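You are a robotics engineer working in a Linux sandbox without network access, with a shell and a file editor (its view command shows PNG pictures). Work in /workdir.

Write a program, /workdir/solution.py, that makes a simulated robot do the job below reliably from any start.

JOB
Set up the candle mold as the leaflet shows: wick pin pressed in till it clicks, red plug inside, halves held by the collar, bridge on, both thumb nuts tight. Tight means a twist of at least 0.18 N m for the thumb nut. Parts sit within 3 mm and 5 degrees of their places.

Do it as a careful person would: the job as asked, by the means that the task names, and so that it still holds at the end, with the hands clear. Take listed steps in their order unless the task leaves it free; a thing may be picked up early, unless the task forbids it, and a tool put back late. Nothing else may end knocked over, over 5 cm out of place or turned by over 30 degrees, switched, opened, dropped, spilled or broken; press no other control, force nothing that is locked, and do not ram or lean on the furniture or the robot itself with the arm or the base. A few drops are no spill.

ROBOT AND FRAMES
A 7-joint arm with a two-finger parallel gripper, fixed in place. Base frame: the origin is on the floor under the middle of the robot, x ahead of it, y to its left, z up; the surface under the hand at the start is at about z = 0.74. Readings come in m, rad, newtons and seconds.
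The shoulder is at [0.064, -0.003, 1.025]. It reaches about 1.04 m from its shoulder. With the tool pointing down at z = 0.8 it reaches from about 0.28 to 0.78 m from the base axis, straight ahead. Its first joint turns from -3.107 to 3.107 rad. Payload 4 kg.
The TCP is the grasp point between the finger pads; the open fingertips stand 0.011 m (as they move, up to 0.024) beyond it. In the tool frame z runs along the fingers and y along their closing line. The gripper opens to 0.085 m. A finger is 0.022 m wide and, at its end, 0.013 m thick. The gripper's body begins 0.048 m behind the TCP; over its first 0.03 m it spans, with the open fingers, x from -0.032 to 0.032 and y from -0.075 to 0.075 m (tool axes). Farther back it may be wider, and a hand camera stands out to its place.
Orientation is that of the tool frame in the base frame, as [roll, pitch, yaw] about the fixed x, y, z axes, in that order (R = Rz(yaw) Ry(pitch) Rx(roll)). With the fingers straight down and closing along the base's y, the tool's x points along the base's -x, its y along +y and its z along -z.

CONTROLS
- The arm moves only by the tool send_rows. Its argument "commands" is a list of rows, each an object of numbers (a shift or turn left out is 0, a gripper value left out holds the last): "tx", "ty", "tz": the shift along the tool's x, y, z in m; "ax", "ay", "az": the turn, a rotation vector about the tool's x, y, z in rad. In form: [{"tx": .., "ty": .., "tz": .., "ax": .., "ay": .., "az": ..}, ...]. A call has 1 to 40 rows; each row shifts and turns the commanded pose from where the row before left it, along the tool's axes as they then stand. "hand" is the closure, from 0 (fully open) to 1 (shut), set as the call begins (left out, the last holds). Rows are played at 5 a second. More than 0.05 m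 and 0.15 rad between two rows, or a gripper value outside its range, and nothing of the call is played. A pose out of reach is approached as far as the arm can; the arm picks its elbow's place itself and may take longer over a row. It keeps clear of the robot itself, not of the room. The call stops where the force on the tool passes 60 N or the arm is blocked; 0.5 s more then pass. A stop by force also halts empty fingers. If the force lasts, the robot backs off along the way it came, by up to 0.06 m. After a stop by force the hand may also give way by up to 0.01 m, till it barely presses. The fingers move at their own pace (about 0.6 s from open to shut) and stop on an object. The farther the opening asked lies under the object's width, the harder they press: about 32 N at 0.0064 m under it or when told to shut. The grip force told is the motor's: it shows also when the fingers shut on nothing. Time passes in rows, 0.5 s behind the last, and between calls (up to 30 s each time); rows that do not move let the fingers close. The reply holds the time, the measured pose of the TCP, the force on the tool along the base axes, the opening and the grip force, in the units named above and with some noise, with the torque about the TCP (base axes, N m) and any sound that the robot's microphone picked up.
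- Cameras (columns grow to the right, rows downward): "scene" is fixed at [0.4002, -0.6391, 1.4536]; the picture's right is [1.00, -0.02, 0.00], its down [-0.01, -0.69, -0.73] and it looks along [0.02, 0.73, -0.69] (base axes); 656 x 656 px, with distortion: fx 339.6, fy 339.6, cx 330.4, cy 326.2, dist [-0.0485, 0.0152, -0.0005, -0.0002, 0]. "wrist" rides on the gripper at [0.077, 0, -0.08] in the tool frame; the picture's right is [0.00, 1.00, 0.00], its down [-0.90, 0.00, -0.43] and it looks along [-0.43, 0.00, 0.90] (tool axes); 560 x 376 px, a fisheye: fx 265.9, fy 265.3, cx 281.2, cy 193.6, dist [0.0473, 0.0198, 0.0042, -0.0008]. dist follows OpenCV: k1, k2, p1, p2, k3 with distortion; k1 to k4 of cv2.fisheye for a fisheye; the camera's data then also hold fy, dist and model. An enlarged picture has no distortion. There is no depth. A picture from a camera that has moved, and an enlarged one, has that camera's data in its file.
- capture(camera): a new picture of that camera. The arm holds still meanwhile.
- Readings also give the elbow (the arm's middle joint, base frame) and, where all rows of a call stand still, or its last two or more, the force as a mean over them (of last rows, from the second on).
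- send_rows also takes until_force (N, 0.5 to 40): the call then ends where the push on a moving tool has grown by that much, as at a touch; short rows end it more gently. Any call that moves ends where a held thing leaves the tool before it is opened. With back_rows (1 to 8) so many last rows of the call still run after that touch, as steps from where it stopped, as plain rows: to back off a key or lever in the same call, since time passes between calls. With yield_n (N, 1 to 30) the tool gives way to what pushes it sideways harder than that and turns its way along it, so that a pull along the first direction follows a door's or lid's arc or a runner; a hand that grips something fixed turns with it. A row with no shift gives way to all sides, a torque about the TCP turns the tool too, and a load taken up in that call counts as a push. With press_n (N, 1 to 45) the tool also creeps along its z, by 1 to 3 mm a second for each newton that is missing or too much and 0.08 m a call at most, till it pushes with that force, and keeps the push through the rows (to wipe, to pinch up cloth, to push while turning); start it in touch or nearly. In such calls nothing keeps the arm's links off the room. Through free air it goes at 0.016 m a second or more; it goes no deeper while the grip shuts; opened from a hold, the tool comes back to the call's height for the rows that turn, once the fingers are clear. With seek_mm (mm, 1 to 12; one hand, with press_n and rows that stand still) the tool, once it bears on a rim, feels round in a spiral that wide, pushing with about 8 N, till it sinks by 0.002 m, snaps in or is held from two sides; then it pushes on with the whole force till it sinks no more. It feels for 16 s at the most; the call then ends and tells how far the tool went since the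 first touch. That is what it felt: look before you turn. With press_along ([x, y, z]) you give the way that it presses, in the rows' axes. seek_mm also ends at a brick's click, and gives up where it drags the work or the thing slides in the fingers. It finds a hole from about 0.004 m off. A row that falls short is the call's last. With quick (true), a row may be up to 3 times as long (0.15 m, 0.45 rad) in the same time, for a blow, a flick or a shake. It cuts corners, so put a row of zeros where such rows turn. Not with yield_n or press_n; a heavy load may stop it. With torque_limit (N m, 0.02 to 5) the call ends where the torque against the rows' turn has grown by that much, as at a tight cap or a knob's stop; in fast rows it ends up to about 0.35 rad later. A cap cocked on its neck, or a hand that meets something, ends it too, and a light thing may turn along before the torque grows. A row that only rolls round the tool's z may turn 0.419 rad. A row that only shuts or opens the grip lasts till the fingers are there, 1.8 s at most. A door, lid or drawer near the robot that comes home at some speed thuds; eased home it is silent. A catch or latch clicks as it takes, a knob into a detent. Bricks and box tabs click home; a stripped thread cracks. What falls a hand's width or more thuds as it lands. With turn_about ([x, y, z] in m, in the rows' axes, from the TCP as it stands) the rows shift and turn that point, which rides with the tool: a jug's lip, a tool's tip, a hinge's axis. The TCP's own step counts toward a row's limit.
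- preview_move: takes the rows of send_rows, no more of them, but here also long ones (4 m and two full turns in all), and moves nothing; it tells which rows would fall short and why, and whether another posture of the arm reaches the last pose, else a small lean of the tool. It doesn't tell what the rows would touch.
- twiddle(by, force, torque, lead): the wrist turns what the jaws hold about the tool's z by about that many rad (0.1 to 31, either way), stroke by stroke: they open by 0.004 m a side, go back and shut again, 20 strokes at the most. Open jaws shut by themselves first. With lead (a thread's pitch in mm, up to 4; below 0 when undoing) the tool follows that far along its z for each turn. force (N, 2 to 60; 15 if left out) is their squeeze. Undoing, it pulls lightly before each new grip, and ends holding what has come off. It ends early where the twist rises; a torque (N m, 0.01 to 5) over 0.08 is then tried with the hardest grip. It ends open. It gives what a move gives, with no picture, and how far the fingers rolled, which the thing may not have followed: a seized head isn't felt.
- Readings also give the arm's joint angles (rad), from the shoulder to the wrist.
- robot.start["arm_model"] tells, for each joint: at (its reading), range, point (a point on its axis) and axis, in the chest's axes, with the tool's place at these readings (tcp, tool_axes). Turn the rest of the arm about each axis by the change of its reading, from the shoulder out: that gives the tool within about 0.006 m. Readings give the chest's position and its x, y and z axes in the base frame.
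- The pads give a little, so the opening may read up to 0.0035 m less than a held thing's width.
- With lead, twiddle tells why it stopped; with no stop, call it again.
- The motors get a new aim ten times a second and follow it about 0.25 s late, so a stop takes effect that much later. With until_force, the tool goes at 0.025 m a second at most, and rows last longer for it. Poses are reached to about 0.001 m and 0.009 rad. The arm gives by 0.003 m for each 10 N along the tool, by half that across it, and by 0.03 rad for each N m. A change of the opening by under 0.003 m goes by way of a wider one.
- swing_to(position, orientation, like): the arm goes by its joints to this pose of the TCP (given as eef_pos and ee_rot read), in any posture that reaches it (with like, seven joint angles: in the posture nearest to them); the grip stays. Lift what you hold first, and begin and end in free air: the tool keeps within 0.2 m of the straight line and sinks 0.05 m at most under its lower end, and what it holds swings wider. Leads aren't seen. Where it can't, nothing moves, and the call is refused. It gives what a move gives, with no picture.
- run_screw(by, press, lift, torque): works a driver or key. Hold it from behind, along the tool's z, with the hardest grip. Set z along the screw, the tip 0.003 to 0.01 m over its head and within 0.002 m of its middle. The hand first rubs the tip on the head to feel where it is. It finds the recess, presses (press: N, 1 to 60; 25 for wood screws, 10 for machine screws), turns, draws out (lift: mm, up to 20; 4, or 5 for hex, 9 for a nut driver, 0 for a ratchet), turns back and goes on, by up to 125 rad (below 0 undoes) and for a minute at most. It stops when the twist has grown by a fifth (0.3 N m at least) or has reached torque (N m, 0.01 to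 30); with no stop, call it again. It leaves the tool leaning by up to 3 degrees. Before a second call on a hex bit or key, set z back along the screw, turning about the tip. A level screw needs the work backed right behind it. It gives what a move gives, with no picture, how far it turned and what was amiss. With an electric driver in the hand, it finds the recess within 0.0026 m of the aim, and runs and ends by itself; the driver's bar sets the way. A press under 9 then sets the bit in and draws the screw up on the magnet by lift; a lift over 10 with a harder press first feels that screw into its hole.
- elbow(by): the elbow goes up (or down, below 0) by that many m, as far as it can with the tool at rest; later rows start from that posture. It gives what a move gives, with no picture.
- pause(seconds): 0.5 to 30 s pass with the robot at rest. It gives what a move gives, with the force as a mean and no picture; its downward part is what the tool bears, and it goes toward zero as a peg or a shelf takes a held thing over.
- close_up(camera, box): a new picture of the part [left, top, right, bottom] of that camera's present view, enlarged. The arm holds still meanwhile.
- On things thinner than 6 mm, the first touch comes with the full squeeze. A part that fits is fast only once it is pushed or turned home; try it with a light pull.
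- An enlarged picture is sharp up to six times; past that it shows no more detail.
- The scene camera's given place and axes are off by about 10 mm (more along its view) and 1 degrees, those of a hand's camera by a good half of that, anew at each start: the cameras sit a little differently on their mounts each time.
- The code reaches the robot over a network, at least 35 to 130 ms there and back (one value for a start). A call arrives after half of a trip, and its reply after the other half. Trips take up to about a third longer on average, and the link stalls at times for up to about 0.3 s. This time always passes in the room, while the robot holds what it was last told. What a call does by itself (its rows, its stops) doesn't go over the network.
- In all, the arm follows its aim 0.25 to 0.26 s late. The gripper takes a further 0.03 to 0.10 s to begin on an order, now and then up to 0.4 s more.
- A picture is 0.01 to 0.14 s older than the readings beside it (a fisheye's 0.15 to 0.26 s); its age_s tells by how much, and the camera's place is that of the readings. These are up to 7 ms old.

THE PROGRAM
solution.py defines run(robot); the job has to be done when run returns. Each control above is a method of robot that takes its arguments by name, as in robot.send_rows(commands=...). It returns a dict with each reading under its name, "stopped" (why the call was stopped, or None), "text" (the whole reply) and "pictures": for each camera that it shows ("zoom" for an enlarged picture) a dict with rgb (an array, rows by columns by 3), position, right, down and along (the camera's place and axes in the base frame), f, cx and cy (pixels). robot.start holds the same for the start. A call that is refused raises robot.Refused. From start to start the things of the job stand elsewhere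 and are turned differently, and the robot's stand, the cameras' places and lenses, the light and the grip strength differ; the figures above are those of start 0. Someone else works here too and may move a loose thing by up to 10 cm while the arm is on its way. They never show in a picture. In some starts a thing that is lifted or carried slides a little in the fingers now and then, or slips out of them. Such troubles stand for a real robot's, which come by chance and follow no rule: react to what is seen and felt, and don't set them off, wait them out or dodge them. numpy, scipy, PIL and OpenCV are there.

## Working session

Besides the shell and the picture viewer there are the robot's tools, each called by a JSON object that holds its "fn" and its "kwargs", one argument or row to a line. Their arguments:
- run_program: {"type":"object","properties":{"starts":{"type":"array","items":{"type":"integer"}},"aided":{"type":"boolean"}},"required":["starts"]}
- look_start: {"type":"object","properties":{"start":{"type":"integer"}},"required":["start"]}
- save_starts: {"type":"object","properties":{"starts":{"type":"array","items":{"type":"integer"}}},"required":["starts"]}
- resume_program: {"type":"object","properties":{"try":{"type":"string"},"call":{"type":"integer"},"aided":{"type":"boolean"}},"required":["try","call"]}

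Start 0 reads:
t: 0.0
eef_pos: [0.3175, 0.3326, 0.987]
ee_rot: [-3.142, 0.0, 3.141]
ft_force: [1.0, -0.2, 1.0]
moment: [0.02, 0.0, 0.01]
gripper_width: 0.0853
grip_force: 0.2
joint angles: [0.892, 0.323, -0.023, 1.665, 0.009, 1.154, 2.224]
elbow: [0.1472, 0.1003, 1.4237]
chest position: [0.0, 0.0001, 1.0247]
chest axes: [[1.0, -0.0004, 0.0], [0.0004, 1.0, 0.0], [0.0, 0.0, 1.0]]
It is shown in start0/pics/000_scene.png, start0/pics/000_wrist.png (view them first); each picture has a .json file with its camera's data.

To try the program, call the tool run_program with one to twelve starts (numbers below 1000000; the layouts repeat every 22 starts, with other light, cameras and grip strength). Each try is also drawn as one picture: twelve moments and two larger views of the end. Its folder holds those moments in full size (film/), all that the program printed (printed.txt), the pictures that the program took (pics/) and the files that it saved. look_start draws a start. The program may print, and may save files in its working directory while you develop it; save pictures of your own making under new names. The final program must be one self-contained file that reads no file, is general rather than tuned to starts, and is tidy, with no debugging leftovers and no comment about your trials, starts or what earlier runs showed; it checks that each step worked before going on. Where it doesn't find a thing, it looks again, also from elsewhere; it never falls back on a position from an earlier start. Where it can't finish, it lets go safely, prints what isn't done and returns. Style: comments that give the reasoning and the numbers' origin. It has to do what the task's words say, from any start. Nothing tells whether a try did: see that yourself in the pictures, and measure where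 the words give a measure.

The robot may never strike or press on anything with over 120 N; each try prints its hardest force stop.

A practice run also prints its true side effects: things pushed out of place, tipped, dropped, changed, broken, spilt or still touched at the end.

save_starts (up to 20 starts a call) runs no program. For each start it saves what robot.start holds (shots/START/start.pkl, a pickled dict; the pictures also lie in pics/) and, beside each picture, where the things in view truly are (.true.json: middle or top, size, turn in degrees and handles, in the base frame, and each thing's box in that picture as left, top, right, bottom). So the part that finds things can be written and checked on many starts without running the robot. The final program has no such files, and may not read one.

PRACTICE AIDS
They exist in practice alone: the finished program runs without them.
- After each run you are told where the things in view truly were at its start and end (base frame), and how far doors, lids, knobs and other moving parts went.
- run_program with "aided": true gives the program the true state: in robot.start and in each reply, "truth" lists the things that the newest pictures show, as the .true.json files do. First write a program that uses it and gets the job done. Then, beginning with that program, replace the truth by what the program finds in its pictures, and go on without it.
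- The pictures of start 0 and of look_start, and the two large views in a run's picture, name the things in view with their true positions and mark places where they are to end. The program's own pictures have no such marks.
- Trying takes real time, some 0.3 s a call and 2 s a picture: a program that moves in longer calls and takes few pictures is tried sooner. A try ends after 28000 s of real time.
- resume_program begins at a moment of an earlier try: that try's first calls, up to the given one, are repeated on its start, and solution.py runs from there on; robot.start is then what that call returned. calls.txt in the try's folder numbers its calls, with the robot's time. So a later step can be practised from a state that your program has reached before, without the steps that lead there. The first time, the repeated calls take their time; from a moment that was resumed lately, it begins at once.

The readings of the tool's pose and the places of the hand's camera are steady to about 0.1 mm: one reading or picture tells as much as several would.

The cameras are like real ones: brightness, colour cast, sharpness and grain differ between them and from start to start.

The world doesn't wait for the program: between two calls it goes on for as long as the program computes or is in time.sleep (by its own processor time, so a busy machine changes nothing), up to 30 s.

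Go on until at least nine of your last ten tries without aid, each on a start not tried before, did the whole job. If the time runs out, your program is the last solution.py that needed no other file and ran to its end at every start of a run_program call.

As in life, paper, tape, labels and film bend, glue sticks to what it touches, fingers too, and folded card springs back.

```bash
cd /workdir; ls -laR . | head -50; cat start0/pics/*.json; nproc; python3 --version; python3 -c "import cv2, scipy, numpy; print(cv2.__version__, scipy.__version__, numpy.__version__)"
```

```text
.:
total 16
drwxr-xr-x  4 agent agent 4096 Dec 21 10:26 .
drwxr-xr-x 22 root  root  4096 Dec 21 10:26 ..
drwxr-xr-x  2 agent agent 4096 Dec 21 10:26 pics
drwxr-xr-x  3 agent agent 4096 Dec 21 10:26 start0

./pics:
total 8
drwxr-xr-x 2 agent agent 4096 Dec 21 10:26 .
drwxr-xr-x 4 agent agent 4096 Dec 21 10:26 ..

./start0:
total 12
drwxr-xr-x 3 agent agent 4096 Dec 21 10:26 .
drwxr-xr-x 4 agent agent 4096 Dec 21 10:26 ..
drwxr-xr-x 2 agent agent 4096 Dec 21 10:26 pics

./start0/pics:
total 808
drwxr-xr-x 2 agent agent   4096 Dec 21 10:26 .
drwxr-xr-x 3 agent agent   4096 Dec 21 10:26 ..
-rw-r--r-- 1 agent agent    278 Jan  1  1970 000_scene.json
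-rw-r--r-- 1 agent agent 548544 Jan  1  1970 000_scene.png
-rw-r--r-- 1 agent agent    269 Jan  1  1970 000_wrist.json
-rw-r--r-- 1 agent agent 260852 Jan  1  1970 000_wrist.png
{"position": [0.4002, -0.6391, 1.4536], "right": [0.9998, -0.0209, 0.0], "down": [-0.0144, -0.6882, -0.7254], "along": [0.0152, 0.7252, -0.6884], "f": 339.6, "cx": 330.4, "cy": 326.2, "fy": 339.6, "dist": [-0.0485, 0.0152, -0.0005, -0.0002, 0], "model": "radial", "age_s": 0.04}{"position": [0.2408, 0.3326, 1.0662], "right": [0.0, 1.0, -0.0012], "down": [0.9031, 0.0006, 0.4295], "along": [0.4295, -0.0011, -0.9031], "f": 265.9, "cx": 281.2, "cy": 193.6, "fy": 265.3, "dist": [0.0473, 0.0198, 0.0042, -0.0008], "model": "fisheye", "age_s": 0.167}2
Python 3.13.15
4.12.0 1.16.1 2.3.5
```

View /workdir/start0/pics/000_scene.png

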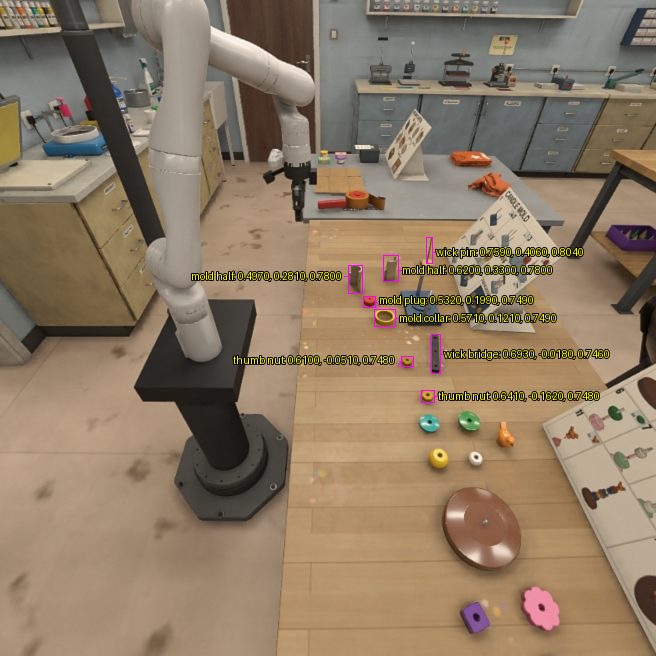

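View /workdir/start0/pics/000_wrist.png

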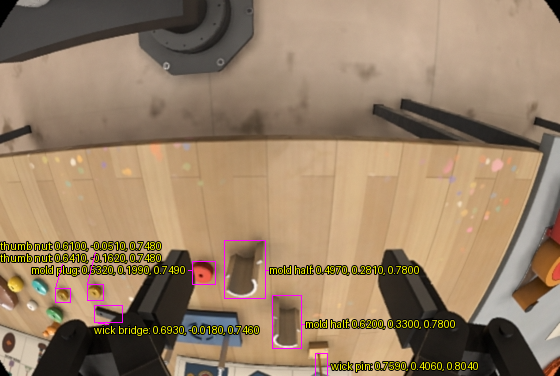

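{"fn": "save_starts", "kwargs": {
  "starts": [0,1,2,3,4,5,6,7,8,9,10]
}}

```text
shots/0: start.pkl, pics/000_scene.true.json, pics/000_wrist.true.json
shots/1: start.pkl, pics/000_scene.true.json, pics/000_wrist.true.json
shots/2: start.pkl, pics/000_scene.true.json, pics/000_wrist.true.json
shots/3: start.pkl, pics/000_scene.true.json, pics/000_wrist.true.json
shots/4: start.pkl, pics/000_scene.true.json, pics/000_wrist.true.json
shots/5: start.pkl, pics/000_scene.true.json, pics/000_wrist.true.json
shots/6: start.pkl, pics/000_scene.true.json, pics/000_wrist.true.json
shots/7: start.pkl, pics/000_scene.true.json, pics/000_wrist.true.json
shots/8: start.pkl, pics/000_scene.true.json, pics/000_wrist.true.json
shots/9: start.pkl, pics/000_scene.true.json, pics/000_wrist.true.json
shots/10: start.pkl, pics/000_scene.true.json, pics/000_wrist.true.json
```

```bash
cd /workdir; ls -R shots | head -40; cat shots/0/pics/*true.json
```

```text
shots:
0
1
10
2
3
4
5
6
7
8
9

shots/0:
pics
start.pkl

shots/0/pics:
000_scene.json
000_scene.png
000_scene.true.json
000_wrist.json
000_wrist.png
000_wrist.true.json

shots/1:
pics
start.pkl

shots/1/pics:
000_scene.json
000_scene.png
000_scene.true.json
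000_wrist.json
000_wrist.png
000_wrist.true.json

shots/10:
pics
start.pkl
{"time_s": 0.0, "things": [{"name": "mold plug", "centre": [0.532, 0.199, 0.749], "size": [0.037, 0.037, 0.018], "yaw": 171.0, "tilt": 0, "foot_top_z": [0.74, 0.758], "box": [363, 296, 375, 307]}, {"name": "mold half", "centre": [0.62, 0.33, 0.78], "size": [0.023, 0.062, 0.08], "yaw": -43.0, "tilt": 0, "foot_top_z": [0.74, 0.82], "box": [383, 255, 398, 281]}, {"name": "mold half", "centre": [0.497, 0.281, 0.78], "size": [0.023, 0.062, 0.08], "yaw": 31.0, "tilt": 0, "foot_top_z": [0.74, 0.82], "box": [348, 265, 362, 293]}, {"name": "mold collar", "centre": [0.571, 0.121, 0.749], "size": [0.058, 0.058, 0.018], "yaw": 116.0, "tilt": 0, "foot_top_z": [0.74, 0.758], "box": [374, 309, 395, 326]}, {"name": "wick bridge", "centre": [0.693, -0.018, 0.746], "size": [0.132, 0.02, 0.012], "yaw": 78.0, "tilt": 0, "foot_top_z": [0.74, 0.752], "box": [431, 334, 440, 373]}, {"name": "wick pin", "centre": [0.759, 0.406, 0.804], "size": [0.005, 0.005, 0.115], "yaw": 180.0, "tilt": 2, "foot_top_z": [0.746, 0.861], "box": [426, 237, 432, 263]}, {"name": "thumb nut", "centre": [0.641, -0.162, 0.748], "size": [0.028, 0.028, 0.016], "yaw": -24.0, "tilt": 0, "foot_top_z": [0.74, 0.756], "box": [421, 390, 434, 402]}, {"name": "thumb nut", "centre": [0.61, -0.051, 0.748], "size": [0.028, 0.028, 0.016], "yaw": -170.0, "tilt": 0, "foot_top_z": [0.74, 0.756], "box": [401, 356, 413, 366]}]}{"time_s": 0.0, "things": [{"name": "mold plug", "centre": [0.532, 0.199, 0.749], "size": [0.037, 0.037, 0.018], "yaw": 171.0, "tilt": 0, "foot_top_z": [0.74, 0.758], "box": [192, 261, 215, 284]}, {"name": "mold half", "centre": [0.62, 0.33, 0.78], "size": [0.023, 0.062, 0.08], "yaw": -43.0, "tilt": 0, "foot_top_z": [0.74, 0.82], "box": [272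, 295, 301, 348]}, {"name": "mold half", "centre": [0.497, 0.281, 0.78], "size": [0.023, 0.062, 0.08], "yaw": 31.0, "tilt": 0, "foot_top_z": [0.74, 0.82], "box": [224, 240, 265, 298]}, {"name": "mold collar", "centre": [0.571, 0.121, 0.749], "size": [0.058, 0.058, 0.018], "yaw": 116.0, "tilt": 0, "foot_top_z": [0.74, 0.758]}, {"name": "wick bridge", "centre": [0.693, -0.018, 0.746], "size": [0.132, 0.02, 0.012], "yaw": 78.0, "tilt": 0, "foot_top_z": [0.74, 0.752], "box": [94, 305, 122, 322]}, {"name": "wick pin", "centre": [0.759, 0.406, 0.804], "size": [0.005, 0.005, 0.115], "yaw": 180.0, "tilt": 2, "foot_top_z": [0.746, 0.861], "box": [315, 353, 327, 390]}, {"name": "thumb nut", "centre": [0.641, -0.162, 0.748], "size": [0.028, 0.028, 0.016], "yaw": -24.0, "tilt": 0, "foot_top_z": [0.74, 0.756], "box": [55, 288, 70, 302]}, {"name": "thumb nut", "centre": [0.61, -0.051, 0.748], "size": [0.028, 0.028, 0.016], "yaw": -170.0, "tilt": 0, "foot_top_z": [0.74, 0.756], "box": [87, 284, 103, 300]}]}
```

{"fn": "save_starts", "kwargs": {
  "starts": [11,12,13,14,15,16,17,18,19,20,21]
}}

```text
shots/11: start.pkl, pics/000_scene.true.json, pics/000_wrist.true.json
shots/12: start.pkl, pics/000_scene.true.json, pics/000_wrist.true.json
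shots/13: start.pkl, pics/000_scene.true.json, pics/000_wrist.true.json
shots/14: start.pkl, pics/000_scene.true.json, pics/000_wrist.true.json
shots/15: start.pkl, pics/000_scene.true.json, pics/000_wrist.true.json
shots/16: start.pkl, pics/000_scene.true.json, pics/000_wrist.true.json
shots/17: start.pkl, pics/000_scene.true.json, pics/000_wrist.true.json
shots/18: start.pkl, pics/000_scene.true.json, pics/000_wrist.true.json
shots/19: start.pkl, pics/000_scene.true.json, pics/000_wrist.true.json
shots/20: start.pkl, pics/000_scene.true.json, pics/000_wrist.true.json
shots/21: start.pkl, pics/000_scene.true.json, pics/000_wrist.true.json
```

```bash
cd /workdir; python3 -c "
import pickle
s=pickle.load(open('shots/0/start.pkl','rb'))
for k,v in s.items():
    if k=='pictures':
        for c,p in v.items(): print(c,{a:(b if a!='rgb' else b.shape) for a,b in p.items()})
    else: print(k,repr(v))
"
python3 -c "
from PIL import Image
im=Image.new('RGB',(656*3,656*2))
for i in range(6):
    im.paste(Image.open(f'/workdir/shots/{i}/pics/000_scene.png'),(656*(i%3),656*(i//3)))
im.save('/tmp/m.png')
"
```

```text
stopped None
text 't: 0.0\neef_pos: [0.3175, 0.3326, 0.987]\nee_rot: [-3.142, 0.0, 3.141]\nft_force: [1.0, -0.2, 1.0]\nmoment: [0.02, 0.0, 0.01]\ngripper_width: 0.0853\ngrip_force: 0.2\njoint angles: [0.892, 0.323, -0.023, 1.665, 0.009, 1.154, 2.224]\nelbow: [0.1472, 0.1003, 1.4237]\nchest position: [0.0, 0.0001, 1.0247]\nchest axes: [[1.0, -0.0004, 0.0], [0.0004, 1.0, 0.0], [0.0, 0.0, 1.0]]'
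t 0.0
eef_pos [0.3175, 0.3326, 0.987]
ee_rot [-3.142, 0.0, 3.141]
ft_force [1.0, -0.2, 1.0]
moment [0.02, 0.0, 0.01]
gripper_width 0.0853
grip_force 0.2
joint angles [0.892, 0.323, -0.023, 1.665, 0.009, 1.154, 2.224]
elbow [0.1472, 0.1003, 1.4237]
chest position [0.0, 0.0001, 1.0247]
chest axes [[1.0, -0.0004, 0.0], [0.0004, 1.0, 0.0], [0.0, 0.0, 1.0]]
scene {'position': array([ 0.4002, -0.6391,  1.4536]), 'right': array([ 0.9998, -0.0209,  0.    ]), 'down': array([-0.0144, -0.6882, -0.7254]), 'along': array([ 0.0152,  0.7252, -0.6884]), 'f': 339.6, 'cx': 330.4, 'cy': 326.2, 'fy': 339.6, 'dist': array([-0.0485,  0.0152, -0.0005, -0.0002,  0.    ]), 'model': 'radial', 'age_s': 0.04, 'rgb': (656, 656, 3)}
wrist {'position': array([0.2408, 0.3326, 1.0662]), 'right': array([ 0.    ,  1.    , -0.0012]), 'down': array([9.031e-01, 6.000e-04, 4.295e-01]), 'along': array([ 0.4295, -0.0011, -0.9031]), 'f': 265.9, 'cx': 281.2, 'cy': 193.6, 'fy': 265.3, 'dist': array([ 0.0473,  0.0198,  0.0042, -0.0008]), 'model': 'fisheye', 'age_s': 0.167, 'rgb': (376, 560, 3)}
arm_model {'at': [0.89274, 0.32323, -0.02286, 1.66557, 0.00803, 1.15279, 2.22355], 'range': [[-3.05433, 3.05433], [-2.19911, 2.19911], [-3.05433, 3.05433], [0.03491, 2.53073], [-3.05433, 3.05433], [-2.04204, 2.04204], [-3.05433, 3.05433]], 'point': [[0.06, 0.0, -0.1284], [0.0642, -0.0034, 0.0], [0.1111, 0.0447, 0.1995], [0.1479, 0.1006, 0.399], [0.2586, 0.2558, 0.3145], [0.3173, 0.3327, 0.2715], [0.3172, 0.3329, 0.104]], 'axis': [[0.0, 0.0, 1.0], [-0.7787, 0.6273, 0.0], [-0.1992, -0.2473, -0.9482], [-0.7922, 0.6102, 0.0073], [-0.5554, -0.7258, 0.4058], [-0.7942, 0.6077, 0.0], [-0.0001, -0.0001, 1.0]], 'slides': [False, False, False, False, False, False, False], 'tcp': [0.3172, 0.3329, -0.038], 'tool_axes': [[-1.0, 0.0005, -0.0001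], [0.0005, 1.0, 0.0001], [0.0001, 0.0001, -1.0]]}
```

View /tmp/m.png

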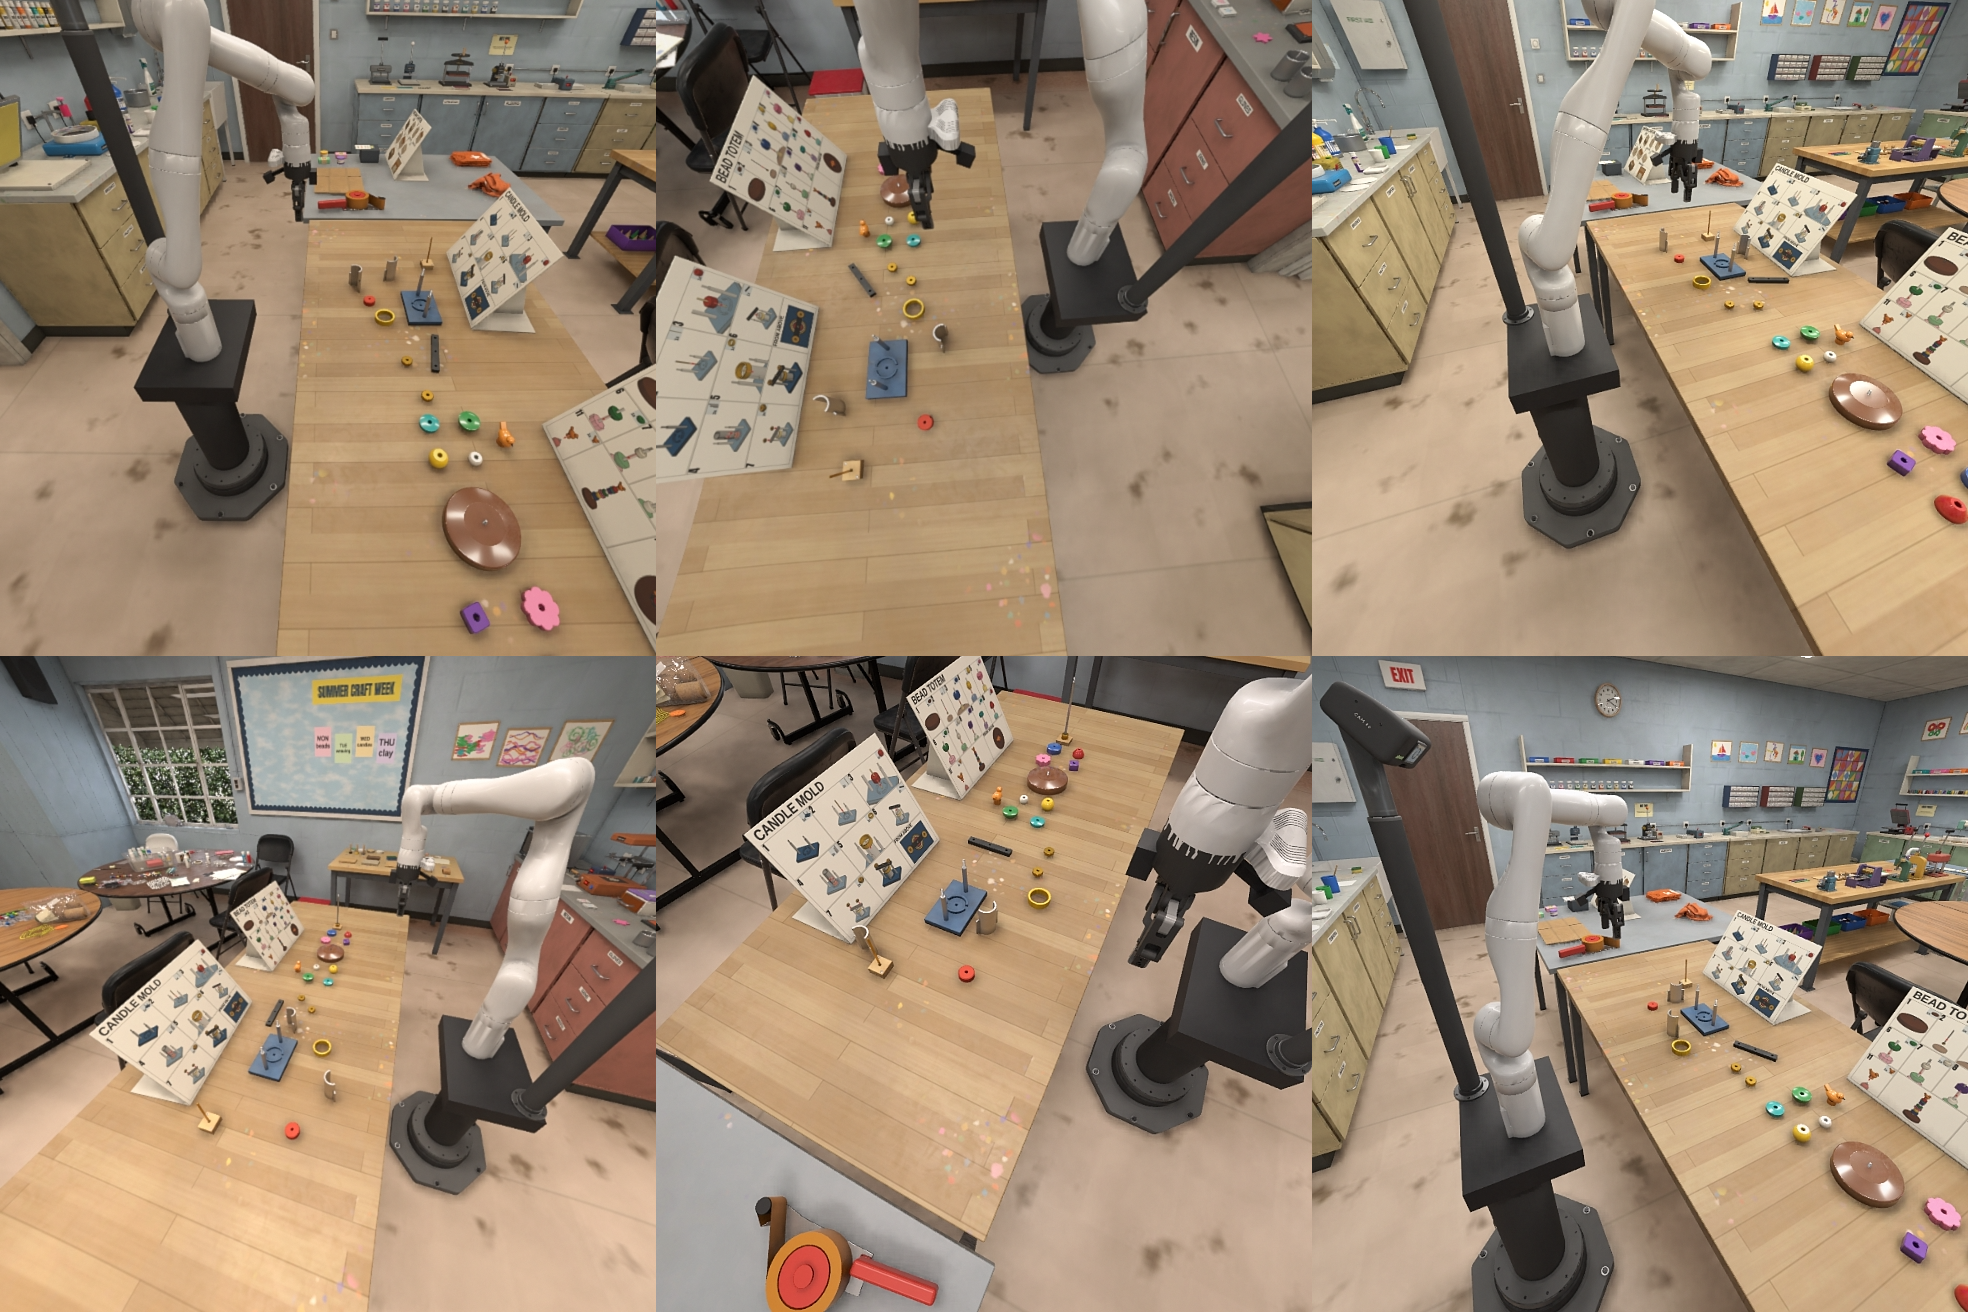

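```bash
cd /workdir; python3 -c "
import pickle, json
import numpy as np
np.set_printoptions(precision=3,suppress=True)
for i in range(22):
    s=pickle.load(open(f'shots/{i}/start.pkl','rb'))
    t=json.load(open(f'shots/{i}/pics/000_scene.true.json'))
    p=s['pictures']['scene']; w=s['pictures']['wrist']
    print(i,s['eef_pos'],s['ee_rot'],s['chest position'],'cam',p['position'],p['f'],p['rgb'].shape,p['model'],'wrist',w['position'],w['f'],w['rgb'].shape,w['model'])
    for th in t['things']: print('    ',th['name'],th['centre'],th['size'],th['yaw'],th['tilt'])
"
cat > solution.py <<'E'
def run(robot):
    r=robot.close_up(camera='scene',box=[90,70,290,290])
    print(r['text'])
    print({k:v for k,v in r['pictures']['zoom'].items() if k!='rgb'}, r['pictures']['zoom']['rgb'].shape)
    r=robot.close_up(camera='scene',box=[100,140,200,240])
    r=robot.close_up(camera='scene',box=[160,80,270,190])
    r=robot.close_up(camera='scene',box=[130,170,230,290])
    r=robot.close_up(camera='scene',box=[190,130,290,240])
    r=robot.close_up(camera='scene',box=[250,190,360,300])
    r=robot.close_up(camera='scene',box=[170,240,270,340])
    r=robot.close_up(camera='scene',box=[300,160,410,270])
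E
```

```text
0 [0.3175, 0.3326, 0.987] [-3.142, 0.0, 3.141] [0.0, 0.0001, 1.0247] cam [ 0.4   -0.639  1.454] 339.6 (656, 656, 3) radial wrist [0.241 0.333 1.066] 265.9 (376, 560, 3) fisheye
     mold plug [0.532, 0.199, 0.749] [0.037, 0.037, 0.018] 171.0 0
     mold half [0.62, 0.33, 0.78] [0.023, 0.062, 0.08] -43.0 0
     mold half [0.497, 0.281, 0.78] [0.023, 0.062, 0.08] 31.0 0
     mold collar [0.571, 0.121, 0.749] [0.058, 0.058, 0.018] 116.0 0
     wick bridge [0.693, -0.018, 0.746] [0.132, 0.02, 0.012] 78.0 0
     wick pin [0.759, 0.406, 0.804] [0.005, 0.005, 0.115] 180.0 2
     thumb nut [0.641, -0.162, 0.748] [0.028, 0.028, 0.016] -24.0 0
     thumb nut [0.61, -0.051, 0.748] [0.028, 0.028, 0.016] -170.0 0
1 [0.4756, 0.0811, 1.0489] [-3.142, 0.0, -3.141] [0.0001, -0.0, 1.0248] cam [0.4   0.495 1.45 ] 277.5 (656, 656, 3) radial wrist [0.398 0.081 1.128] 265.9 (376, 560, 3) fisheye
     mold plug [0.542, 0.461, 0.749] [0.037, 0.037, 0.018] 135.0 0
     mold half [0.761, 0.403, 0.78] [0.023, 0.062, 0.08] -132.0 0
     mold half [0.497, 0.255, 0.78] [0.023, 0.062, 0.08] -11.0 0
     mold collar [0.574, 0.155, 0.749] [0.058, 0.058, 0.018] -100.0 0
     wick bridge [0.732, 0.043, 0.746] [0.132, 0.02, 0.012] -55.0 0
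     wick pin [0.709, 0.556, 0.804] [0.005, 0.005, 0.115] 180.0 2
     thumb nut [0.583, 0.062, 0.748] [0.028, 0.028, 0.016] 91.0 0
     thumb nut [0.641, 0.011, 0.748] [0.028, 0.028, 0.016] 124.0 0
     clay wheel bead [0.58, -0.085, 0.748] [0.044, 0.044, 0.016] -70.0 0
     clay bowl bead [0.67, -0.085, 0.751] [0.048, 0.048, 0.021] -70.0 0
     clay ball bead [0.58, -0.17, 0.755] [0.04, 0.04, 0.03] -70.0 0
     mold foot [0.64, 0.32, 0.799] [0.15, 0.1, 0.118] -90.0 0
     clay barrel bead [0.66, -0.17, 0.749] [0.028, 0.028, 0.018] -70.0 0
     clay bird [0.735, -0.13, 0.763] [0.06, 0.027, 0.046] -90.0 0
2 [0.4786, 0.2573, 1.004] [3.141, 0.0, 3.141] [-0.0, -0.0, 1.0247] cam [ 0.054 -0.639  1.295] 317.8 (656, 656, 3) radial wrist [0.401 0.257 1.084] 265.9 (376, 560, 3) fisheye
     mold plug [0.519, 0.32, 0.749] [0.037, 0.037, 0.018] 5.0 0
     mold half [0.767, 0.276, 0.78] [0.023, 0.062, 0.08] 7.0 0
     mold half [0.496, 0.427, 0.78] [0.023, 0.062, 0.08] 174.0 0
     mold collar [0.521, 0.144, 0.749] [0.058, 0.058, 0.018] -87.0 0
     wick bridge [0.74, 0.087, 0.746] [0.132, 0.02, 0.012] 160.0 0
     wick pin [0.709, 0.456, 0.804] [0.005, 0.005, 0.115] 180.0 2
     thumb nut [0.54, 0.003, 0.748] [0.028, 0.028, 0.016] -38.0 0
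     thumb nut [0.62, -0.027, 0.748] [0.028, 0.028, 0.016] -89.0 0
     mold foot [0.64, 0.22, 0.799] [0.15, 0.1, 0.118] -90.0 0
3 [0.3889, -0.2453, 1.0874] [-3.142, 0.0, 3.141] [0.0001, -0.0001, 1.0248] cam [0.403 0.639 1.454] 259.5 (656, 656, 3) radial wrist [ 0.312 -0.245  1.167] 265.9 (376, 560, 3) fisheye
     mold plug [0.552, 0.412, 0.749] [0.037, 0.037, 0.018] 154.0 0
     mold half [0.494, 0.286, 0.78] [0.023, 0.062, 0.08] 32.0 0
     mold half [0.681, 0.083, 0.78] [0.023, 0.062, 0.08] -134.0 0
     mold collar [0.554, 0.149, 0.749] [0.058, 0.058, 0.018] 159.0 0
     wick bridge [0.77, 0.042, 0.746] [0.132, 0.02, 0.012] -87.0 0
     wick pin [0.759, 0.456, 0.804] [0.005, 0.005, 0.115] 180.0 2
     thumb nut [0.643, -0.007, 0.748] [0.028, 0.028, 0.016] -54.0 0
     thumb nut [0.702, -0.057, 0.748] [0.028, 0.028, 0.016] -157.0 0
     clay ball bead [0.63, -0.27, 0.755] [0.04, 0.04, 0.03] -70.0 0
     clay wheel bead [0.63, -0.185, 0.748] [0.044, 0.044, 0.016] -70.0 0
4 [0.3406, 0.3086, 1.0885] [-3.141, 0.0, 3.142] [0.0001, -0.0001, 1.0249] cam [0.403 0.643 1.451] 357.8 (656, 656, 3) radial wrist [0.264 0.309 1.168] 265.9 (376, 560, 3) fisheye
     mold plug [0.625, 0.286, 0.749] [0.037, 0.037, 0.018] 128.0 0
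     mold half [0.861, 0.322, 0.78] [0.023, 0.062, 0.08] -104.0 0
     mold half [0.636, 0.146, 0.78] [0.023, 0.062, 0.08] 152.0 0
     mold collar [0.562, 0.003, 0.749] [0.058, 0.058, 0.018] -15.0 0
     wick bridge [0.763, -0.125, 0.746] [0.132, 0.02, 0.012] -1.0 0
     wick pin [0.809, 0.356, 0.804] [0.005, 0.005, 0.115] 180.0 2
     thumb nut [0.6, -0.083, 0.748] [0.028, 0.028, 0.016] 32.0 0
     thumb nut [0.601, -0.173, 0.748] [0.028, 0.028, 0.016] -80.0 0
5 [0.3961, 0.2605, 1.0893] [3.141, 0.0, 3.141] [0.0, 0.0001, 1.0247] cam [ 0.056 -0.638  1.457] 351.2 (656, 656, 3) radial wrist [0.32  0.26  1.169] 265.9 (376, 560, 3) fisheye
     mold plug [0.565, 0.316, 0.749] [0.037, 0.037, 0.018] 2.0 0
     mold half [0.663, 0.315, 0.78] [0.023, 0.062, 0.08] -106.0 0
     mold half [0.549, 0.155, 0.78] [0.023, 0.062, 0.08] -177.0 0
     mold collar [0.539, 0.071, 0.749] [0.058, 0.058, 0.018] -14.0 0
     wick bridge [0.737, -0.037, 0.746] [0.132, 0.02, 0.012] 122.0 0
     wick pin [0.758, 0.406, 0.804] [0.005, 0.005, 0.115] -180.0 2
     thumb nut [0.634, -0.073, 0.748] [0.028, 0.028, 0.016] 40.0 0
     thumb nut [0.636, -0.135, 0.748] [0.028, 0.028, 0.016] 12.0 0
6 [0.5352, 0.0189, 1.0171] [3.141, 0.002, 3.14] [-0.0, 0.0002, 1.0246] cam [0.059 0.489 1.298] 318.4 (656, 656, 3) radial wrist [0.458 0.019 1.097] 265.9 (376, 560, 3) fisheye
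     mold plug [0.597, 0.23, 0.749] [0.037, 0.037, 0.018] 171.0 0
     mold half [0.472, 0.074, 0.78] [0.023, 0.062, 0.08] -29.0 0
     mold half [0.494, -0.029, 0.78] [0.023, 0.062, 0.08] -172.0 0
     mold collar [0.531, -0.119, 0.749] [0.058, 0.058, 0.018] 102.0 0
     wick bridge [0.72, -0.165, 0.746] [0.132, 0.02, 0.012] 47.0 0
     wick pin [0.708, 0.256, 0.804] [0.005, 0.005, 0.115] 180.0 2
     thumb nut [0.628, -0.14, 0.748] [0.028, 0.028, 0.016] 121.0 0
     thumb nut [0.582, -0.248, 0.748] [0.028, 0.028, 0.016] 151.0 0
     mold foot [0.64, 0.02, 0.799] [0.15, 0.1, 0.118] -90.0 0
     leaflet [0.933, 0.034, 0.873] [0.42, 0.193, 0.265] -89.0 0
7 [0.5215, -0.1369, 0.9946] [-3.142, 0.0, -3.142] [0.0, 0.0001, 1.0248] cam [0.225 0.492 1.452] 269.2 (656, 656, 3) radial wrist [ 0.444 -0.137  1.074] 265.9 (376, 560, 3) fisheye
     mold plug [0.562, 0.385, 0.749] [0.037, 0.037, 0.018] 123.0 0
     mold half [0.548, 0.464, 0.78] [0.023, 0.062, 0.08] 51.0 0
     mold half [0.624, 0.318, 0.78] [0.023, 0.062, 0.08] -118.0 0
     mold collar [0.465, 0.122, 0.749] [0.058, 0.058, 0.018] -101.0 0
     wick bridge [0.663, 0.012, 0.746] [0.132, 0.02, 0.012] 17.0 0
     wick pin [0.709, 0.406, 0.804] [0.005, 0.005, 0.115] 180.0 2
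     thumb nut [0.541, -0.064, 0.748] [0.028, 0.028, 0.016] -72.0 0
     thumb nut [0.654, -0.065, 0.748] [0.028, 0.028, 0.016] -147.0 0
     clay wheel bead [0.58, -0.235, 0.748] [0.044, 0.044, 0.016] -70.0 0
     clay bowl bead [0.67, -0.235, 0.751] [0.048, 0.048, 0.021] -70.0 0
     clay ball bead [0.58, -0.32, 0.755] [0.04, 0.04, 0.03] -70.0 0
     clay barrel bead [0.66, -0.32, 0.749] [0.028, 0.028, 0.018] -70.0 0
     clay bird [0.735, -0.28, 0.763] [0.06, 0.027, 0.046] -90.0 0
     mold foot [0.64, 0.17, 0.799] [0.15, 0.1, 0.118] -90.0 0
     totem foot [0.63, -0.45, 0.761] [0.136, 0.136, 0.043] -90.0 0
     leaflet [0.882, 0.074, 0.873] [0.42, 0.193, 0.265] -84.0 0
8 [0.4613, -0.2875, 1.0407] [3.142, 0.0, -3.141] [-0.0, -0.0001, 1.0247] cam [0.059 0.491 1.296] 346.1 (656, 656, 3) radial wrist [ 0.384 -0.287  1.12 ] 265.9 (376, 560, 3) fisheye
     mold plug [0.574, 0.143, 0.749] [0.037, 0.037, 0.018] -25.0 0
     mold half [0.615, 0.381, 0.78] [0.023, 0.062, 0.08] 138.0 0
     mold half [0.529, 0.265, 0.78] [0.023, 0.062, 0.08] -57.0 0
     mold collar [0.576, 0.021, 0.749] [0.058, 0.058, 0.018] 29.0 0
     wick bridge [0.672, -0.09, 0.746] [0.132, 0.02, 0.012] 159.0 0
     wick pin [0.758, 0.306, 0.804] [0.005, 0.005, 0.115] 180.0 2
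     thumb nut [0.507, -0.065, 0.748] [0.028, 0.028, 0.016] -14.0 0
     thumb nut [0.574, -0.104, 0.748] [0.028, 0.028, 0.016] 174.0 0
     clay wheel bead [0.63, -0.335, 0.748] [0.044, 0.044, 0.016] -70.0 0
     clay ball bead [0.63, -0.42, 0.755] [0.04, 0.04, 0.03] -70.0 0
     clay bowl bead [0.72, -0.335, 0.751] [0.048, 0.048, 0.021] -70.0 0
     clay barrel bead [0.71, -0.42, 0.749] [0.028, 0.028, 0.018] -70.0 0
     clay bird [0.785, -0.38, 0.763] [0.06, 0.027, 0.046] -90.0 0
     totem foot [0.68, -0.55, 0.761] [0.136, 0.136, 0.043] -90.0 0
9 [0.5041, -0.2031, 1.0231] [3.141, 0.0, 3.142] [-0.0001, -0.0001, 1.0248] cam [0.404 0.639 1.294] 323.9 (656, 656, 3) radial wrist [ 0.427 -0.203  1.103] 265.9 (376, 560, 3) fisheye
     mold plug [0.554, 0.361, 0.749] [0.037, 0.037, 0.018] -60.0 0
     mold half [0.615, 0.448, 0.78] [0.023, 0.062, 0.08] 77.0 0
     mold half [0.632, 0.366, 0.78] [0.023, 0.062, 0.08] -143.0 0
     mold collar [0.585, 0.12, 0.749] [0.058, 0.058, 0.018] -78.0 0
     wick bridge [0.726, 0.013, 0.746] [0.132, 0.02, 0.012] 117.0 0
     wick pin [0.759, 0.456, 0.804] [0.005, 0.005, 0.115] 180.0 2
     thumb nut [0.548, -0.07, 0.748] [0.028, 0.028, 0.016] -64.0 0
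     thumb nut [0.696, -0.103, 0.748] [0.028, 0.028, 0.016] -56.0 0
     clay wheel bead [0.63, -0.185, 0.748] [0.044, 0.044, 0.016] -70.0 0
     clay ball bead [0.63, -0.27, 0.755] [0.04, 0.04, 0.03] -70.0 0
     clay bowl bead [0.72, -0.185, 0.751] [0.048, 0.048, 0.021] -70.0 0
     clay barrel bead [0.71, -0.27, 0.749] [0.028, 0.028, 0.018] -70.0 0
     totem foot [0.68, -0.4, 0.761] [0.136, 0.136, 0.043] -90.0 0
     clay bird [0.785, -0.23, 0.763] [0.06, 0.027, 0.046] -90.0 0
     clay block bead [0.63, -0.53, 0.75] [0.032, 0.032, 0.02] -70.0 0
10 [0.4581, 0.2079, 1.0344] [3.142, 0.0, 3.14] [0.0001, 0.0, 1.0247] cam [ 0.059 -0.493  1.454] 294.3 (656, 656, 3) radial wrist [0.382 0.208 1.114] 265.9 (376, 560, 3) fisheye
     mold plug [0.533, 0.234, 0.749] [0.037, 0.037, 0.018] 18.0 0
     mold half [0.732, 0.092, 0.78] [0.023, 0.062, 0.08] -15.0 0
     mold half [0.628, 0.368, 0.78] [0.023, 0.062, 0.08] -146.0 0
     mold collar [0.461, 0.112, 0.749] [0.058, 0.058, 0.018] 109.0 0
     wick bridge [0.73, -0.074, 0.746] [0.132, 0.02, 0.012] -175.0 0
     wick pin [0.709, 0.356, 0.804] [0.005, 0.005, 0.115] 180.0 2
     thumb nut [0.578, -0.117, 0.748] [0.028, 0.028, 0.016] 39.0 0
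     thumb nut [0.633, -0.128, 0.748] [0.028, 0.028, 0.016] -132.0 0
     mold foot [0.64, 0.12, 0.799] [0.15, 0.1, 0.118] -90.0 0
11 [0.4381, 0.3214, 1.0525] [3.142, 0.0, -3.141] [0.0, -0.0001, 1.0248] cam [ 0.059 -0.488  1.299] 305.8 (656, 656, 3) radial wrist [0.361 0.322 1.132] 265.9 (376, 560, 3) fisheye
     mold plug [0.427, 0.203, 0.749] [0.037, 0.037, 0.018] 29.0 0
     mold half [0.673, 0.33, 0.78] [0.023, 0.062, 0.08] 106.0 0
     mold half [0.747, 0.173, 0.78] [0.023, 0.062, 0.08] 92.0 0
     mold collar [0.485, 0.089, 0.749] [0.058, 0.058, 0.018] 15.0 0
     wick bridge [0.746, 0.042, 0.746] [0.132, 0.02, 0.012] -68.0 0
     wick pin [0.709, 0.406, 0.804] [0.005, 0.005, 0.115] 180.0 2
     thumb nut [0.642, 0.027, 0.748] [0.028, 0.028, 0.016] -138.0 0
     thumb nut [0.559, 0.0, 0.748] [0.028, 0.028, 0.016] -66.0 0
     mold foot [0.64, 0.17, 0.799] [0.15, 0.1, 0.118] -90.0 0
12 [0.5337, 0.052, 1.0082] [3.142, 0.002, 3.14] [-0.0002, -0.0001, 1.025] cam [ 0.225 -0.639  1.294] 337.9 (656, 656, 3) radial wrist [0.457 0.052 1.087] 265.9 (376, 560, 3) fisheye
     mold plug [0.559, 0.143, 0.749] [0.037, 0.037, 0.018] 154.0 0
     mold half [0.752, 0.08, 0.78] [0.023, 0.062, 0.08] 131.0 0
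     mold half [0.471, 0.101, 0.78] [0.023, 0.062, 0.08] -153.0 0
     mold collar [0.52, -0.073, 0.749] [0.058, 0.058, 0.018] -54.0 0
     wick bridge [0.767, -0.043, 0.746] [0.132, 0.02, 0.012] -108.0 0
     wick pin [0.708, 0.256, 0.804] [0.005, 0.005, 0.115] 180.0 2
     thumb nut [0.611, -0.259, 0.748] [0.028, 0.028, 0.016] -150.0 0
     thumb nut [0.594, -0.196, 0.748] [0.028, 0.028, 0.016] 93.0 0
     mold foot [0.64, 0.02, 0.799] [0.15, 0.1, 0.118] -90.0 0
     leaflet [0.924, -0.055, 0.873] [0.42, 0.193, 0.265] -89.0 0
13 [0.4512, 0.3031, 0.9932] [-3.141, 0.0, 3.141] [-0.0002, 0.0002, 1.0248] cam [ 0.06  -0.494  1.454] 272.1 (656, 656, 3) radial wrist [0.375 0.303 1.073] 265.9 (376, 560, 3) fisheye
     mold plug [0.457, 0.172, 0.749] [0.037, 0.037, 0.018] 102.0 0
     mold half [0.741, 0.134, 0.78] [0.023, 0.062, 0.08] 29.0 0
     mold half [0.437, 0.353, 0.78] [0.023, 0.062, 0.08] 70.0 0
     mold collar [0.44, -0.01, 0.749] [0.058, 0.058, 0.018] 173.0 0
     wick bridge [0.707, -0.053, 0.746] [0.132, 0.02, 0.012] 0.0 0
     wick pin [0.709, 0.356, 0.804] [0.005, 0.005, 0.115] 180.0 2
     thumb nut [0.423, -0.118, 0.748] [0.028, 0.028, 0.016] -15.0 0
     thumb nut [0.716, -0.135, 0.748] [0.028, 0.028, 0.016] -100.0 0
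     mold foot [0.64, 0.12, 0.799] [0.15, 0.1, 0.118] -90.0 0
14 [0.4423, -0.1257, 1.0398] [-3.142, 0.0, -3.142] [0.0, -0.0001, 1.0248] cam [0.228 0.639 1.298] 324.5 (656, 656, 3) radial wrist [ 0.365 -0.126  1.119] 265.9 (376, 560, 3) fisheye
     mold plug [0.549, 0.318, 0.749] [0.037, 0.037, 0.018] 18.0 0
     mold half [0.761, 0.139, 0.78] [0.023, 0.062, 0.08] 108.0 0
     mold half [0.591, 0.388, 0.78] [0.023, 0.062, 0.08] -180.0 0
     mold collar [0.529, -0.029, 0.749] [0.058, 0.058, 0.018] -42.0 0
     wick bridge [0.754, -0.023, 0.746] [0.132, 0.02, 0.012] -64.0 0
     wick pin [0.709, 0.406, 0.804] [0.005, 0.005, 0.115] 180.0 2
     thumb nut [0.628, 0.01, 0.748] [0.028, 0.028, 0.016] 133.0 0
     thumb nut [0.761, -0.144, 0.748] [0.028, 0.028, 0.016] 128.0 0
     clay wheel bead [0.58, -0.235, 0.748] [0.044, 0.044, 0.016] -70.0 0
     clay ball bead [0.58, -0.32, 0.755] [0.04, 0.04, 0.03] -70.0 0
     clay bowl bead [0.67, -0.235, 0.751] [0.048, 0.048, 0.021] -70.0 0
     clay barrel bead [0.66, -0.32, 0.749] [0.028, 0.028, 0.018] -70.0 0
     clay bird [0.735, -0.28, 0.763] [0.06, 0.027, 0.046] -90.0 0
15 [0.4375, 0.1415, 1.0535] [3.141, 0.0, 3.142] [0.0001, 0.0001, 1.0247] cam [ 0.221 -0.636  1.458] 306.3 (656, 656, 3) radial wrist [0.361 0.142 1.131] 265.9 (376, 560, 3) fisheye
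     mold plug [0.464, 0.254, 0.749] [0.037, 0.037, 0.018] -57.0 0
     mold half [0.586, 0.405, 0.78] [0.023, 0.062, 0.08] 98.0 0
     mold half [0.655, 0.239, 0.78] [0.023, 0.062, 0.08] 84.0 0
     mold collar [0.563, 0.025, 0.749] [0.058, 0.058, 0.018] -16.0 0
     wick bridge [0.742, -0.028, 0.746] [0.132, 0.02, 0.012] 175.0 0
     wick pin [0.759, 0.356, 0.804] [0.005, 0.005, 0.115] 180.0 2
     thumb nut [0.531, -0.07, 0.748] [0.028, 0.028, 0.016] 159.0 0
     thumb nut [0.634, -0.073, 0.748] [0.028, 0.028, 0.016] 83.0 0
     mold foot [0.69, 0.12, 0.799] [0.15, 0.1, 0.118] -90.0 0
16 [0.4588, 0.0317, 1.0547] [3.141, 0.0, 3.141] [-0.0001, -0.0, 1.0248] cam [ 0.061 -0.64   1.302] 277.2 (656, 656, 3) radial wrist [0.382 0.031 1.134] 265.9 (376, 560, 3) fisheye
     mold plug [0.524, 0.082, 0.749] [0.037, 0.037, 0.018] 139.0 0
     mold half [0.514, 0.187, 0.78] [0.023, 0.062, 0.08] 49.0 0
     mold half [0.732, -0.017, 0.78] [0.023, 0.062, 0.08] 178.0 0
     mold collar [0.454, -0.004, 0.749] [0.058, 0.058, 0.018] -94.0 0
     wick bridge [0.684, -0.132, 0.746] [0.132, 0.02, 0.012] -172.0 0
     wick pin [0.708, 0.306, 0.804] [0.005, 0.005, 0.115] 180.0 2
     thumb nut [0.641, -0.251, 0.748] [0.028, 0.028, 0.016] 180.0 0
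     thumb nut [0.671, -0.188, 0.748] [0.028, 0.028, 0.016] 76.0 0
     mold foot [0.64, 0.07, 0.799] [0.15, 0.1, 0.118] -90.0 0
17 [0.5156, -0.1014, 1.0319] [3.141, 0.002, -3.141] [0.0001, -0.0001, 1.0247] cam [ 0.055 -0.636  1.3  ] 309.3 (656, 656, 3) radial wrist [ 0.439 -0.101  1.111] 265.9 (376, 560, 3) fisheye
     mold plug [0.585, 0.192, 0.749] [0.037, 0.037, 0.018] -83.0 0
     mold half [0.629, 0.289, 0.78] [0.023, 0.062, 0.08] -88.0 0
     mold half [0.469, 0.277, 0.78] [0.023, 0.062, 0.08] 104.0 0
     mold collar [0.511, 0.008, 0.749] [0.058, 0.058, 0.018] 164.0 0
     wick bridge [0.709, -0.094, 0.746] [0.132, 0.02, 0.012] -85.0 0
     wick pin [0.708, 0.306, 0.804] [0.005, 0.005, 0.115] 180.0 2
     thumb nut [0.517, -0.078, 0.748] [0.028, 0.028, 0.016] -94.0 0
     thumb nut [0.575, -0.14, 0.748] [0.028, 0.028, 0.016] -65.0 0
     mold foot [0.64, 0.07, 0.799] [0.15, 0.1, 0.118] -90.0 0
     clay wheel bead [0.58, -0.335, 0.748] [0.044, 0.044, 0.016] -70.0 0
     clay bowl bead [0.67, -0.335, 0.751] [0.048, 0.048, 0.021] -70.0 0
     clay ball bead [0.58, -0.42, 0.755] [0.04, 0.04, 0.03] -70.0 0
     clay bird [0.735, -0.38, 0.763] [0.06, 0.027, 0.046] -90.0 0
18 [0.3991, -0.2223, 0.9862] [-3.141, 0.0, -3.141] [-0.0, 0.0001, 1.0248] cam [0.059 0.639 1.299] 339.6 (656, 656, 3) radial wrist [ 0.321 -0.222  1.065] 265.9 (376, 560, 3) fisheye
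     mold plug [0.46, 0.132, 0.749] [0.037, 0.037, 0.018] 121.0 0
     mold half [0.651, 0.325, 0.78] [0.023, 0.062, 0.08] 147.0 0
     mold half [0.639, 0.229, 0.78] [0.023, 0.062, 0.08] -23.0 0
     mold collar [0.513, -0.055, 0.749] [0.058, 0.058, 0.018] -56.0 0
     wick bridge [0.705, -0.126, 0.746] [0.132, 0.02, 0.012] 33.0 0
     wick pin [0.708, 0.256, 0.804] [0.005, 0.005, 0.115] 180.0 2
     thumb nut [0.509, -0.239, 0.748] [0.028, 0.028, 0.016] -136.0 0
     thumb nut [0.642, -0.311, 0.748] [0.028, 0.028, 0.016] 80.0 0
     clay wheel bead [0.58, -0.385, 0.748] [0.044, 0.044, 0.016] -70.0 0
     clay ball bead [0.58, -0.47, 0.755] [0.04, 0.04, 0.03] -70.0 0
     clay bowl bead [0.67, -0.385, 0.751] [0.048, 0.048, 0.021] -70.0 0
     mold foot [0.64, 0.02, 0.799] [0.15, 0.1, 0.118] -90.0 0
     clay barrel bead [0.66, -0.47, 0.749] [0.028, 0.028, 0.018] -70.0 0
19 [0.4571, 0.2943, 1.052] [3.14, 0.002, 3.14] [0.0001, -0.0002, 1.0248] cam [ 0.399 -0.488  1.295] 285.3 (656, 656, 3) radial wrist [0.38  0.294 1.131] 265.9 (376, 560, 3) fisheye
     mold plug [0.607, 0.219, 0.749] [0.037, 0.037, 0.018] 22.0 0
     mold half [0.517, 0.191, 0.78] [0.023, 0.062, 0.08] -136.0 0
     mold half [0.473, 0.101, 0.78] [0.023, 0.062, 0.08] -38.0 0
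     mold collar [0.539, -0.126, 0.749] [0.058, 0.058, 0.018] 34.0 0
     wick bridge [0.676, -0.098, 0.746] [0.132, 0.02, 0.012] 159.0 0
     wick pin [0.708, 0.306, 0.804] [0.005, 0.005, 0.115] 180.0 2
     thumb nut [0.521, -0.242, 0.748] [0.028, 0.028, 0.016] 64.0 0
     thumb nut [0.685, -0.199, 0.748] [0.028, 0.028, 0.016] 33.0 0
     mold foot [0.64, 0.07, 0.799] [0.15, 0.1, 0.118] -90.0 0
20 [0.2981, 0.3499, 1.0736] [-3.141, 0.0, 3.142] [-0.0, -0.0001, 1.0249] cam [0.399 0.494 1.29 ] 276.4 (656, 656, 3) radial wrist [0.221 0.35  1.153] 265.9 (376, 560, 3) fisheye
     mold plug [0.446, 0.465, 0.749] [0.037, 0.037, 0.018] -51.0 0
     mold half [0.493, 0.377, 0.78] [0.023, 0.062, 0.08] 27.0 0
     mold half [0.535, 0.212, 0.78] [0.023, 0.062, 0.08] 12.0 0
     mold collar [0.604, 0.13, 0.749] [0.058, 0.058, 0.018] -91.0 0
     wick bridge [0.71, 0.124, 0.746] [0.132, 0.02, 0.012] 75.0 0
     wick pin [0.709, 0.556, 0.804] [0.005, 0.005, 0.115] 180.0 2
     thumb nut [0.587, 0.058, 0.748] [0.028, 0.028, 0.016] 129.0 0
     thumb nut [0.53, 0.036, 0.748] [0.028, 0.028, 0.016] -63.0 0
21 [0.4116, -0.2238, 1.0919] [3.142, 0.0, -3.142] [0.0002, 0.0001, 1.0248] cam [ 0.062 -0.492  1.3  ] 298.5 (656, 656, 3) radial wrist [ 0.334 -0.224  1.172] 265.9 (376, 560, 3) fisheye
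     mold plug [0.504, 0.175, 0.749] [0.037, 0.037, 0.018] -28.0 0
     mold half [0.713, 0.283, 0.78] [0.023, 0.062, 0.08] 51.0 0
     mold half [0.773, 0.125, 0.78] [0.023, 0.062, 0.08] 56.0 0
     mold collar [0.623, -0.017, 0.749] [0.058, 0.058, 0.018] -99.0 0
     wick bridge [0.755, -0.13, 0.746] [0.132, 0.02, 0.012] -91.0 0
     wick pin [0.709, 0.356, 0.804] [0.005, 0.005, 0.115] 180.0 2
     thumb nut [0.542, -0.089, 0.748] [0.028, 0.028, 0.016] 73.0 0
     thumb nut [0.492, -0.015, 0.748] [0.028, 0.028, 0.016] 55.0 0
     clay wheel bead [0.58, -0.285, 0.748] [0.044, 0.044, 0.016] -70.0 0
     clay ball bead [0.58, -0.37, 0.755] [0.04, 0.04, 0.03] -70.0 0
     clay bowl bead [0.67, -0.285, 0.751] [0.048, 0.048, 0.021] -70.0 0
     clay barrel bead [0.66, -0.37, 0.749] [0.028, 0.028, 0.018] -70.0 0
```

{"fn": "run_program", "kwargs": {
  "starts": [4],
  "aided": true
}}

```text
start 4: the program ran to its end; ended at 1 s after 8 calls; force stops 0; side effects: none; picture: runs/003_start4/film.png
truly, at the start (base frame, m): mold plug middle [0.625, 0.286, 0.749], turned 128.0 degrees; mold half middle [0.861, 0.322, 0.78], turned -104.0 degrees; mold half middle [0.636, 0.146, 0.78], turned 152.0 degrees; mold collar middle [0.562, 0.003, 0.749], turned -15.0 degrees; wick bridge middle [0.763, -0.125, 0.746], turned -1.0 degrees; wick pin middle [0.809, 0.356, 0.804], turned 180.0 degrees; thumb nut middle [0.6, -0.083, 0.748], turned 32.0 degrees; thumb nut middle [0.601, -0.173, 0.748], turned -80.0 degrees
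truly, at the end (base frame, m): mold plug middle [0.625, 0.286, 0.749], turned 128.0 degrees; mold half middle [0.861, 0.322, 0.78], turned -104.0 degrees; mold half middle [0.636, 0.146, 0.78], turned 152.0 degrees; mold collar middle [0.562, 0.003, 0.749], turned -15.0 degrees; wick bridge middle [0.763, -0.125, 0.746], turned -1.0 degrees; wick pin middle [0.809, 0.356, 0.804], turned 180.0 degrees; thumb nut middle [0.6, -0.083, 0.748], turned 32.0 degrees; thumb nut middle [0.601, -0.173, 0.748], turned -80.0 degrees
2.87 times; it has an f, cx and cy of its own
{'position': array([0.4032, 0.6432, 1.451 ]), 'right': array([-0.9029, -0.4298,  0.    ]), 'down': array([-0.3708,  0.7789, -0.5057]), 'along': array([ 0.2174, -0.4566, -0.8627]), 'f': 1027.3, 'cx': 742.6, 'cy': 759.9, 'age_s': 0.039} (656, 656, 3)
```

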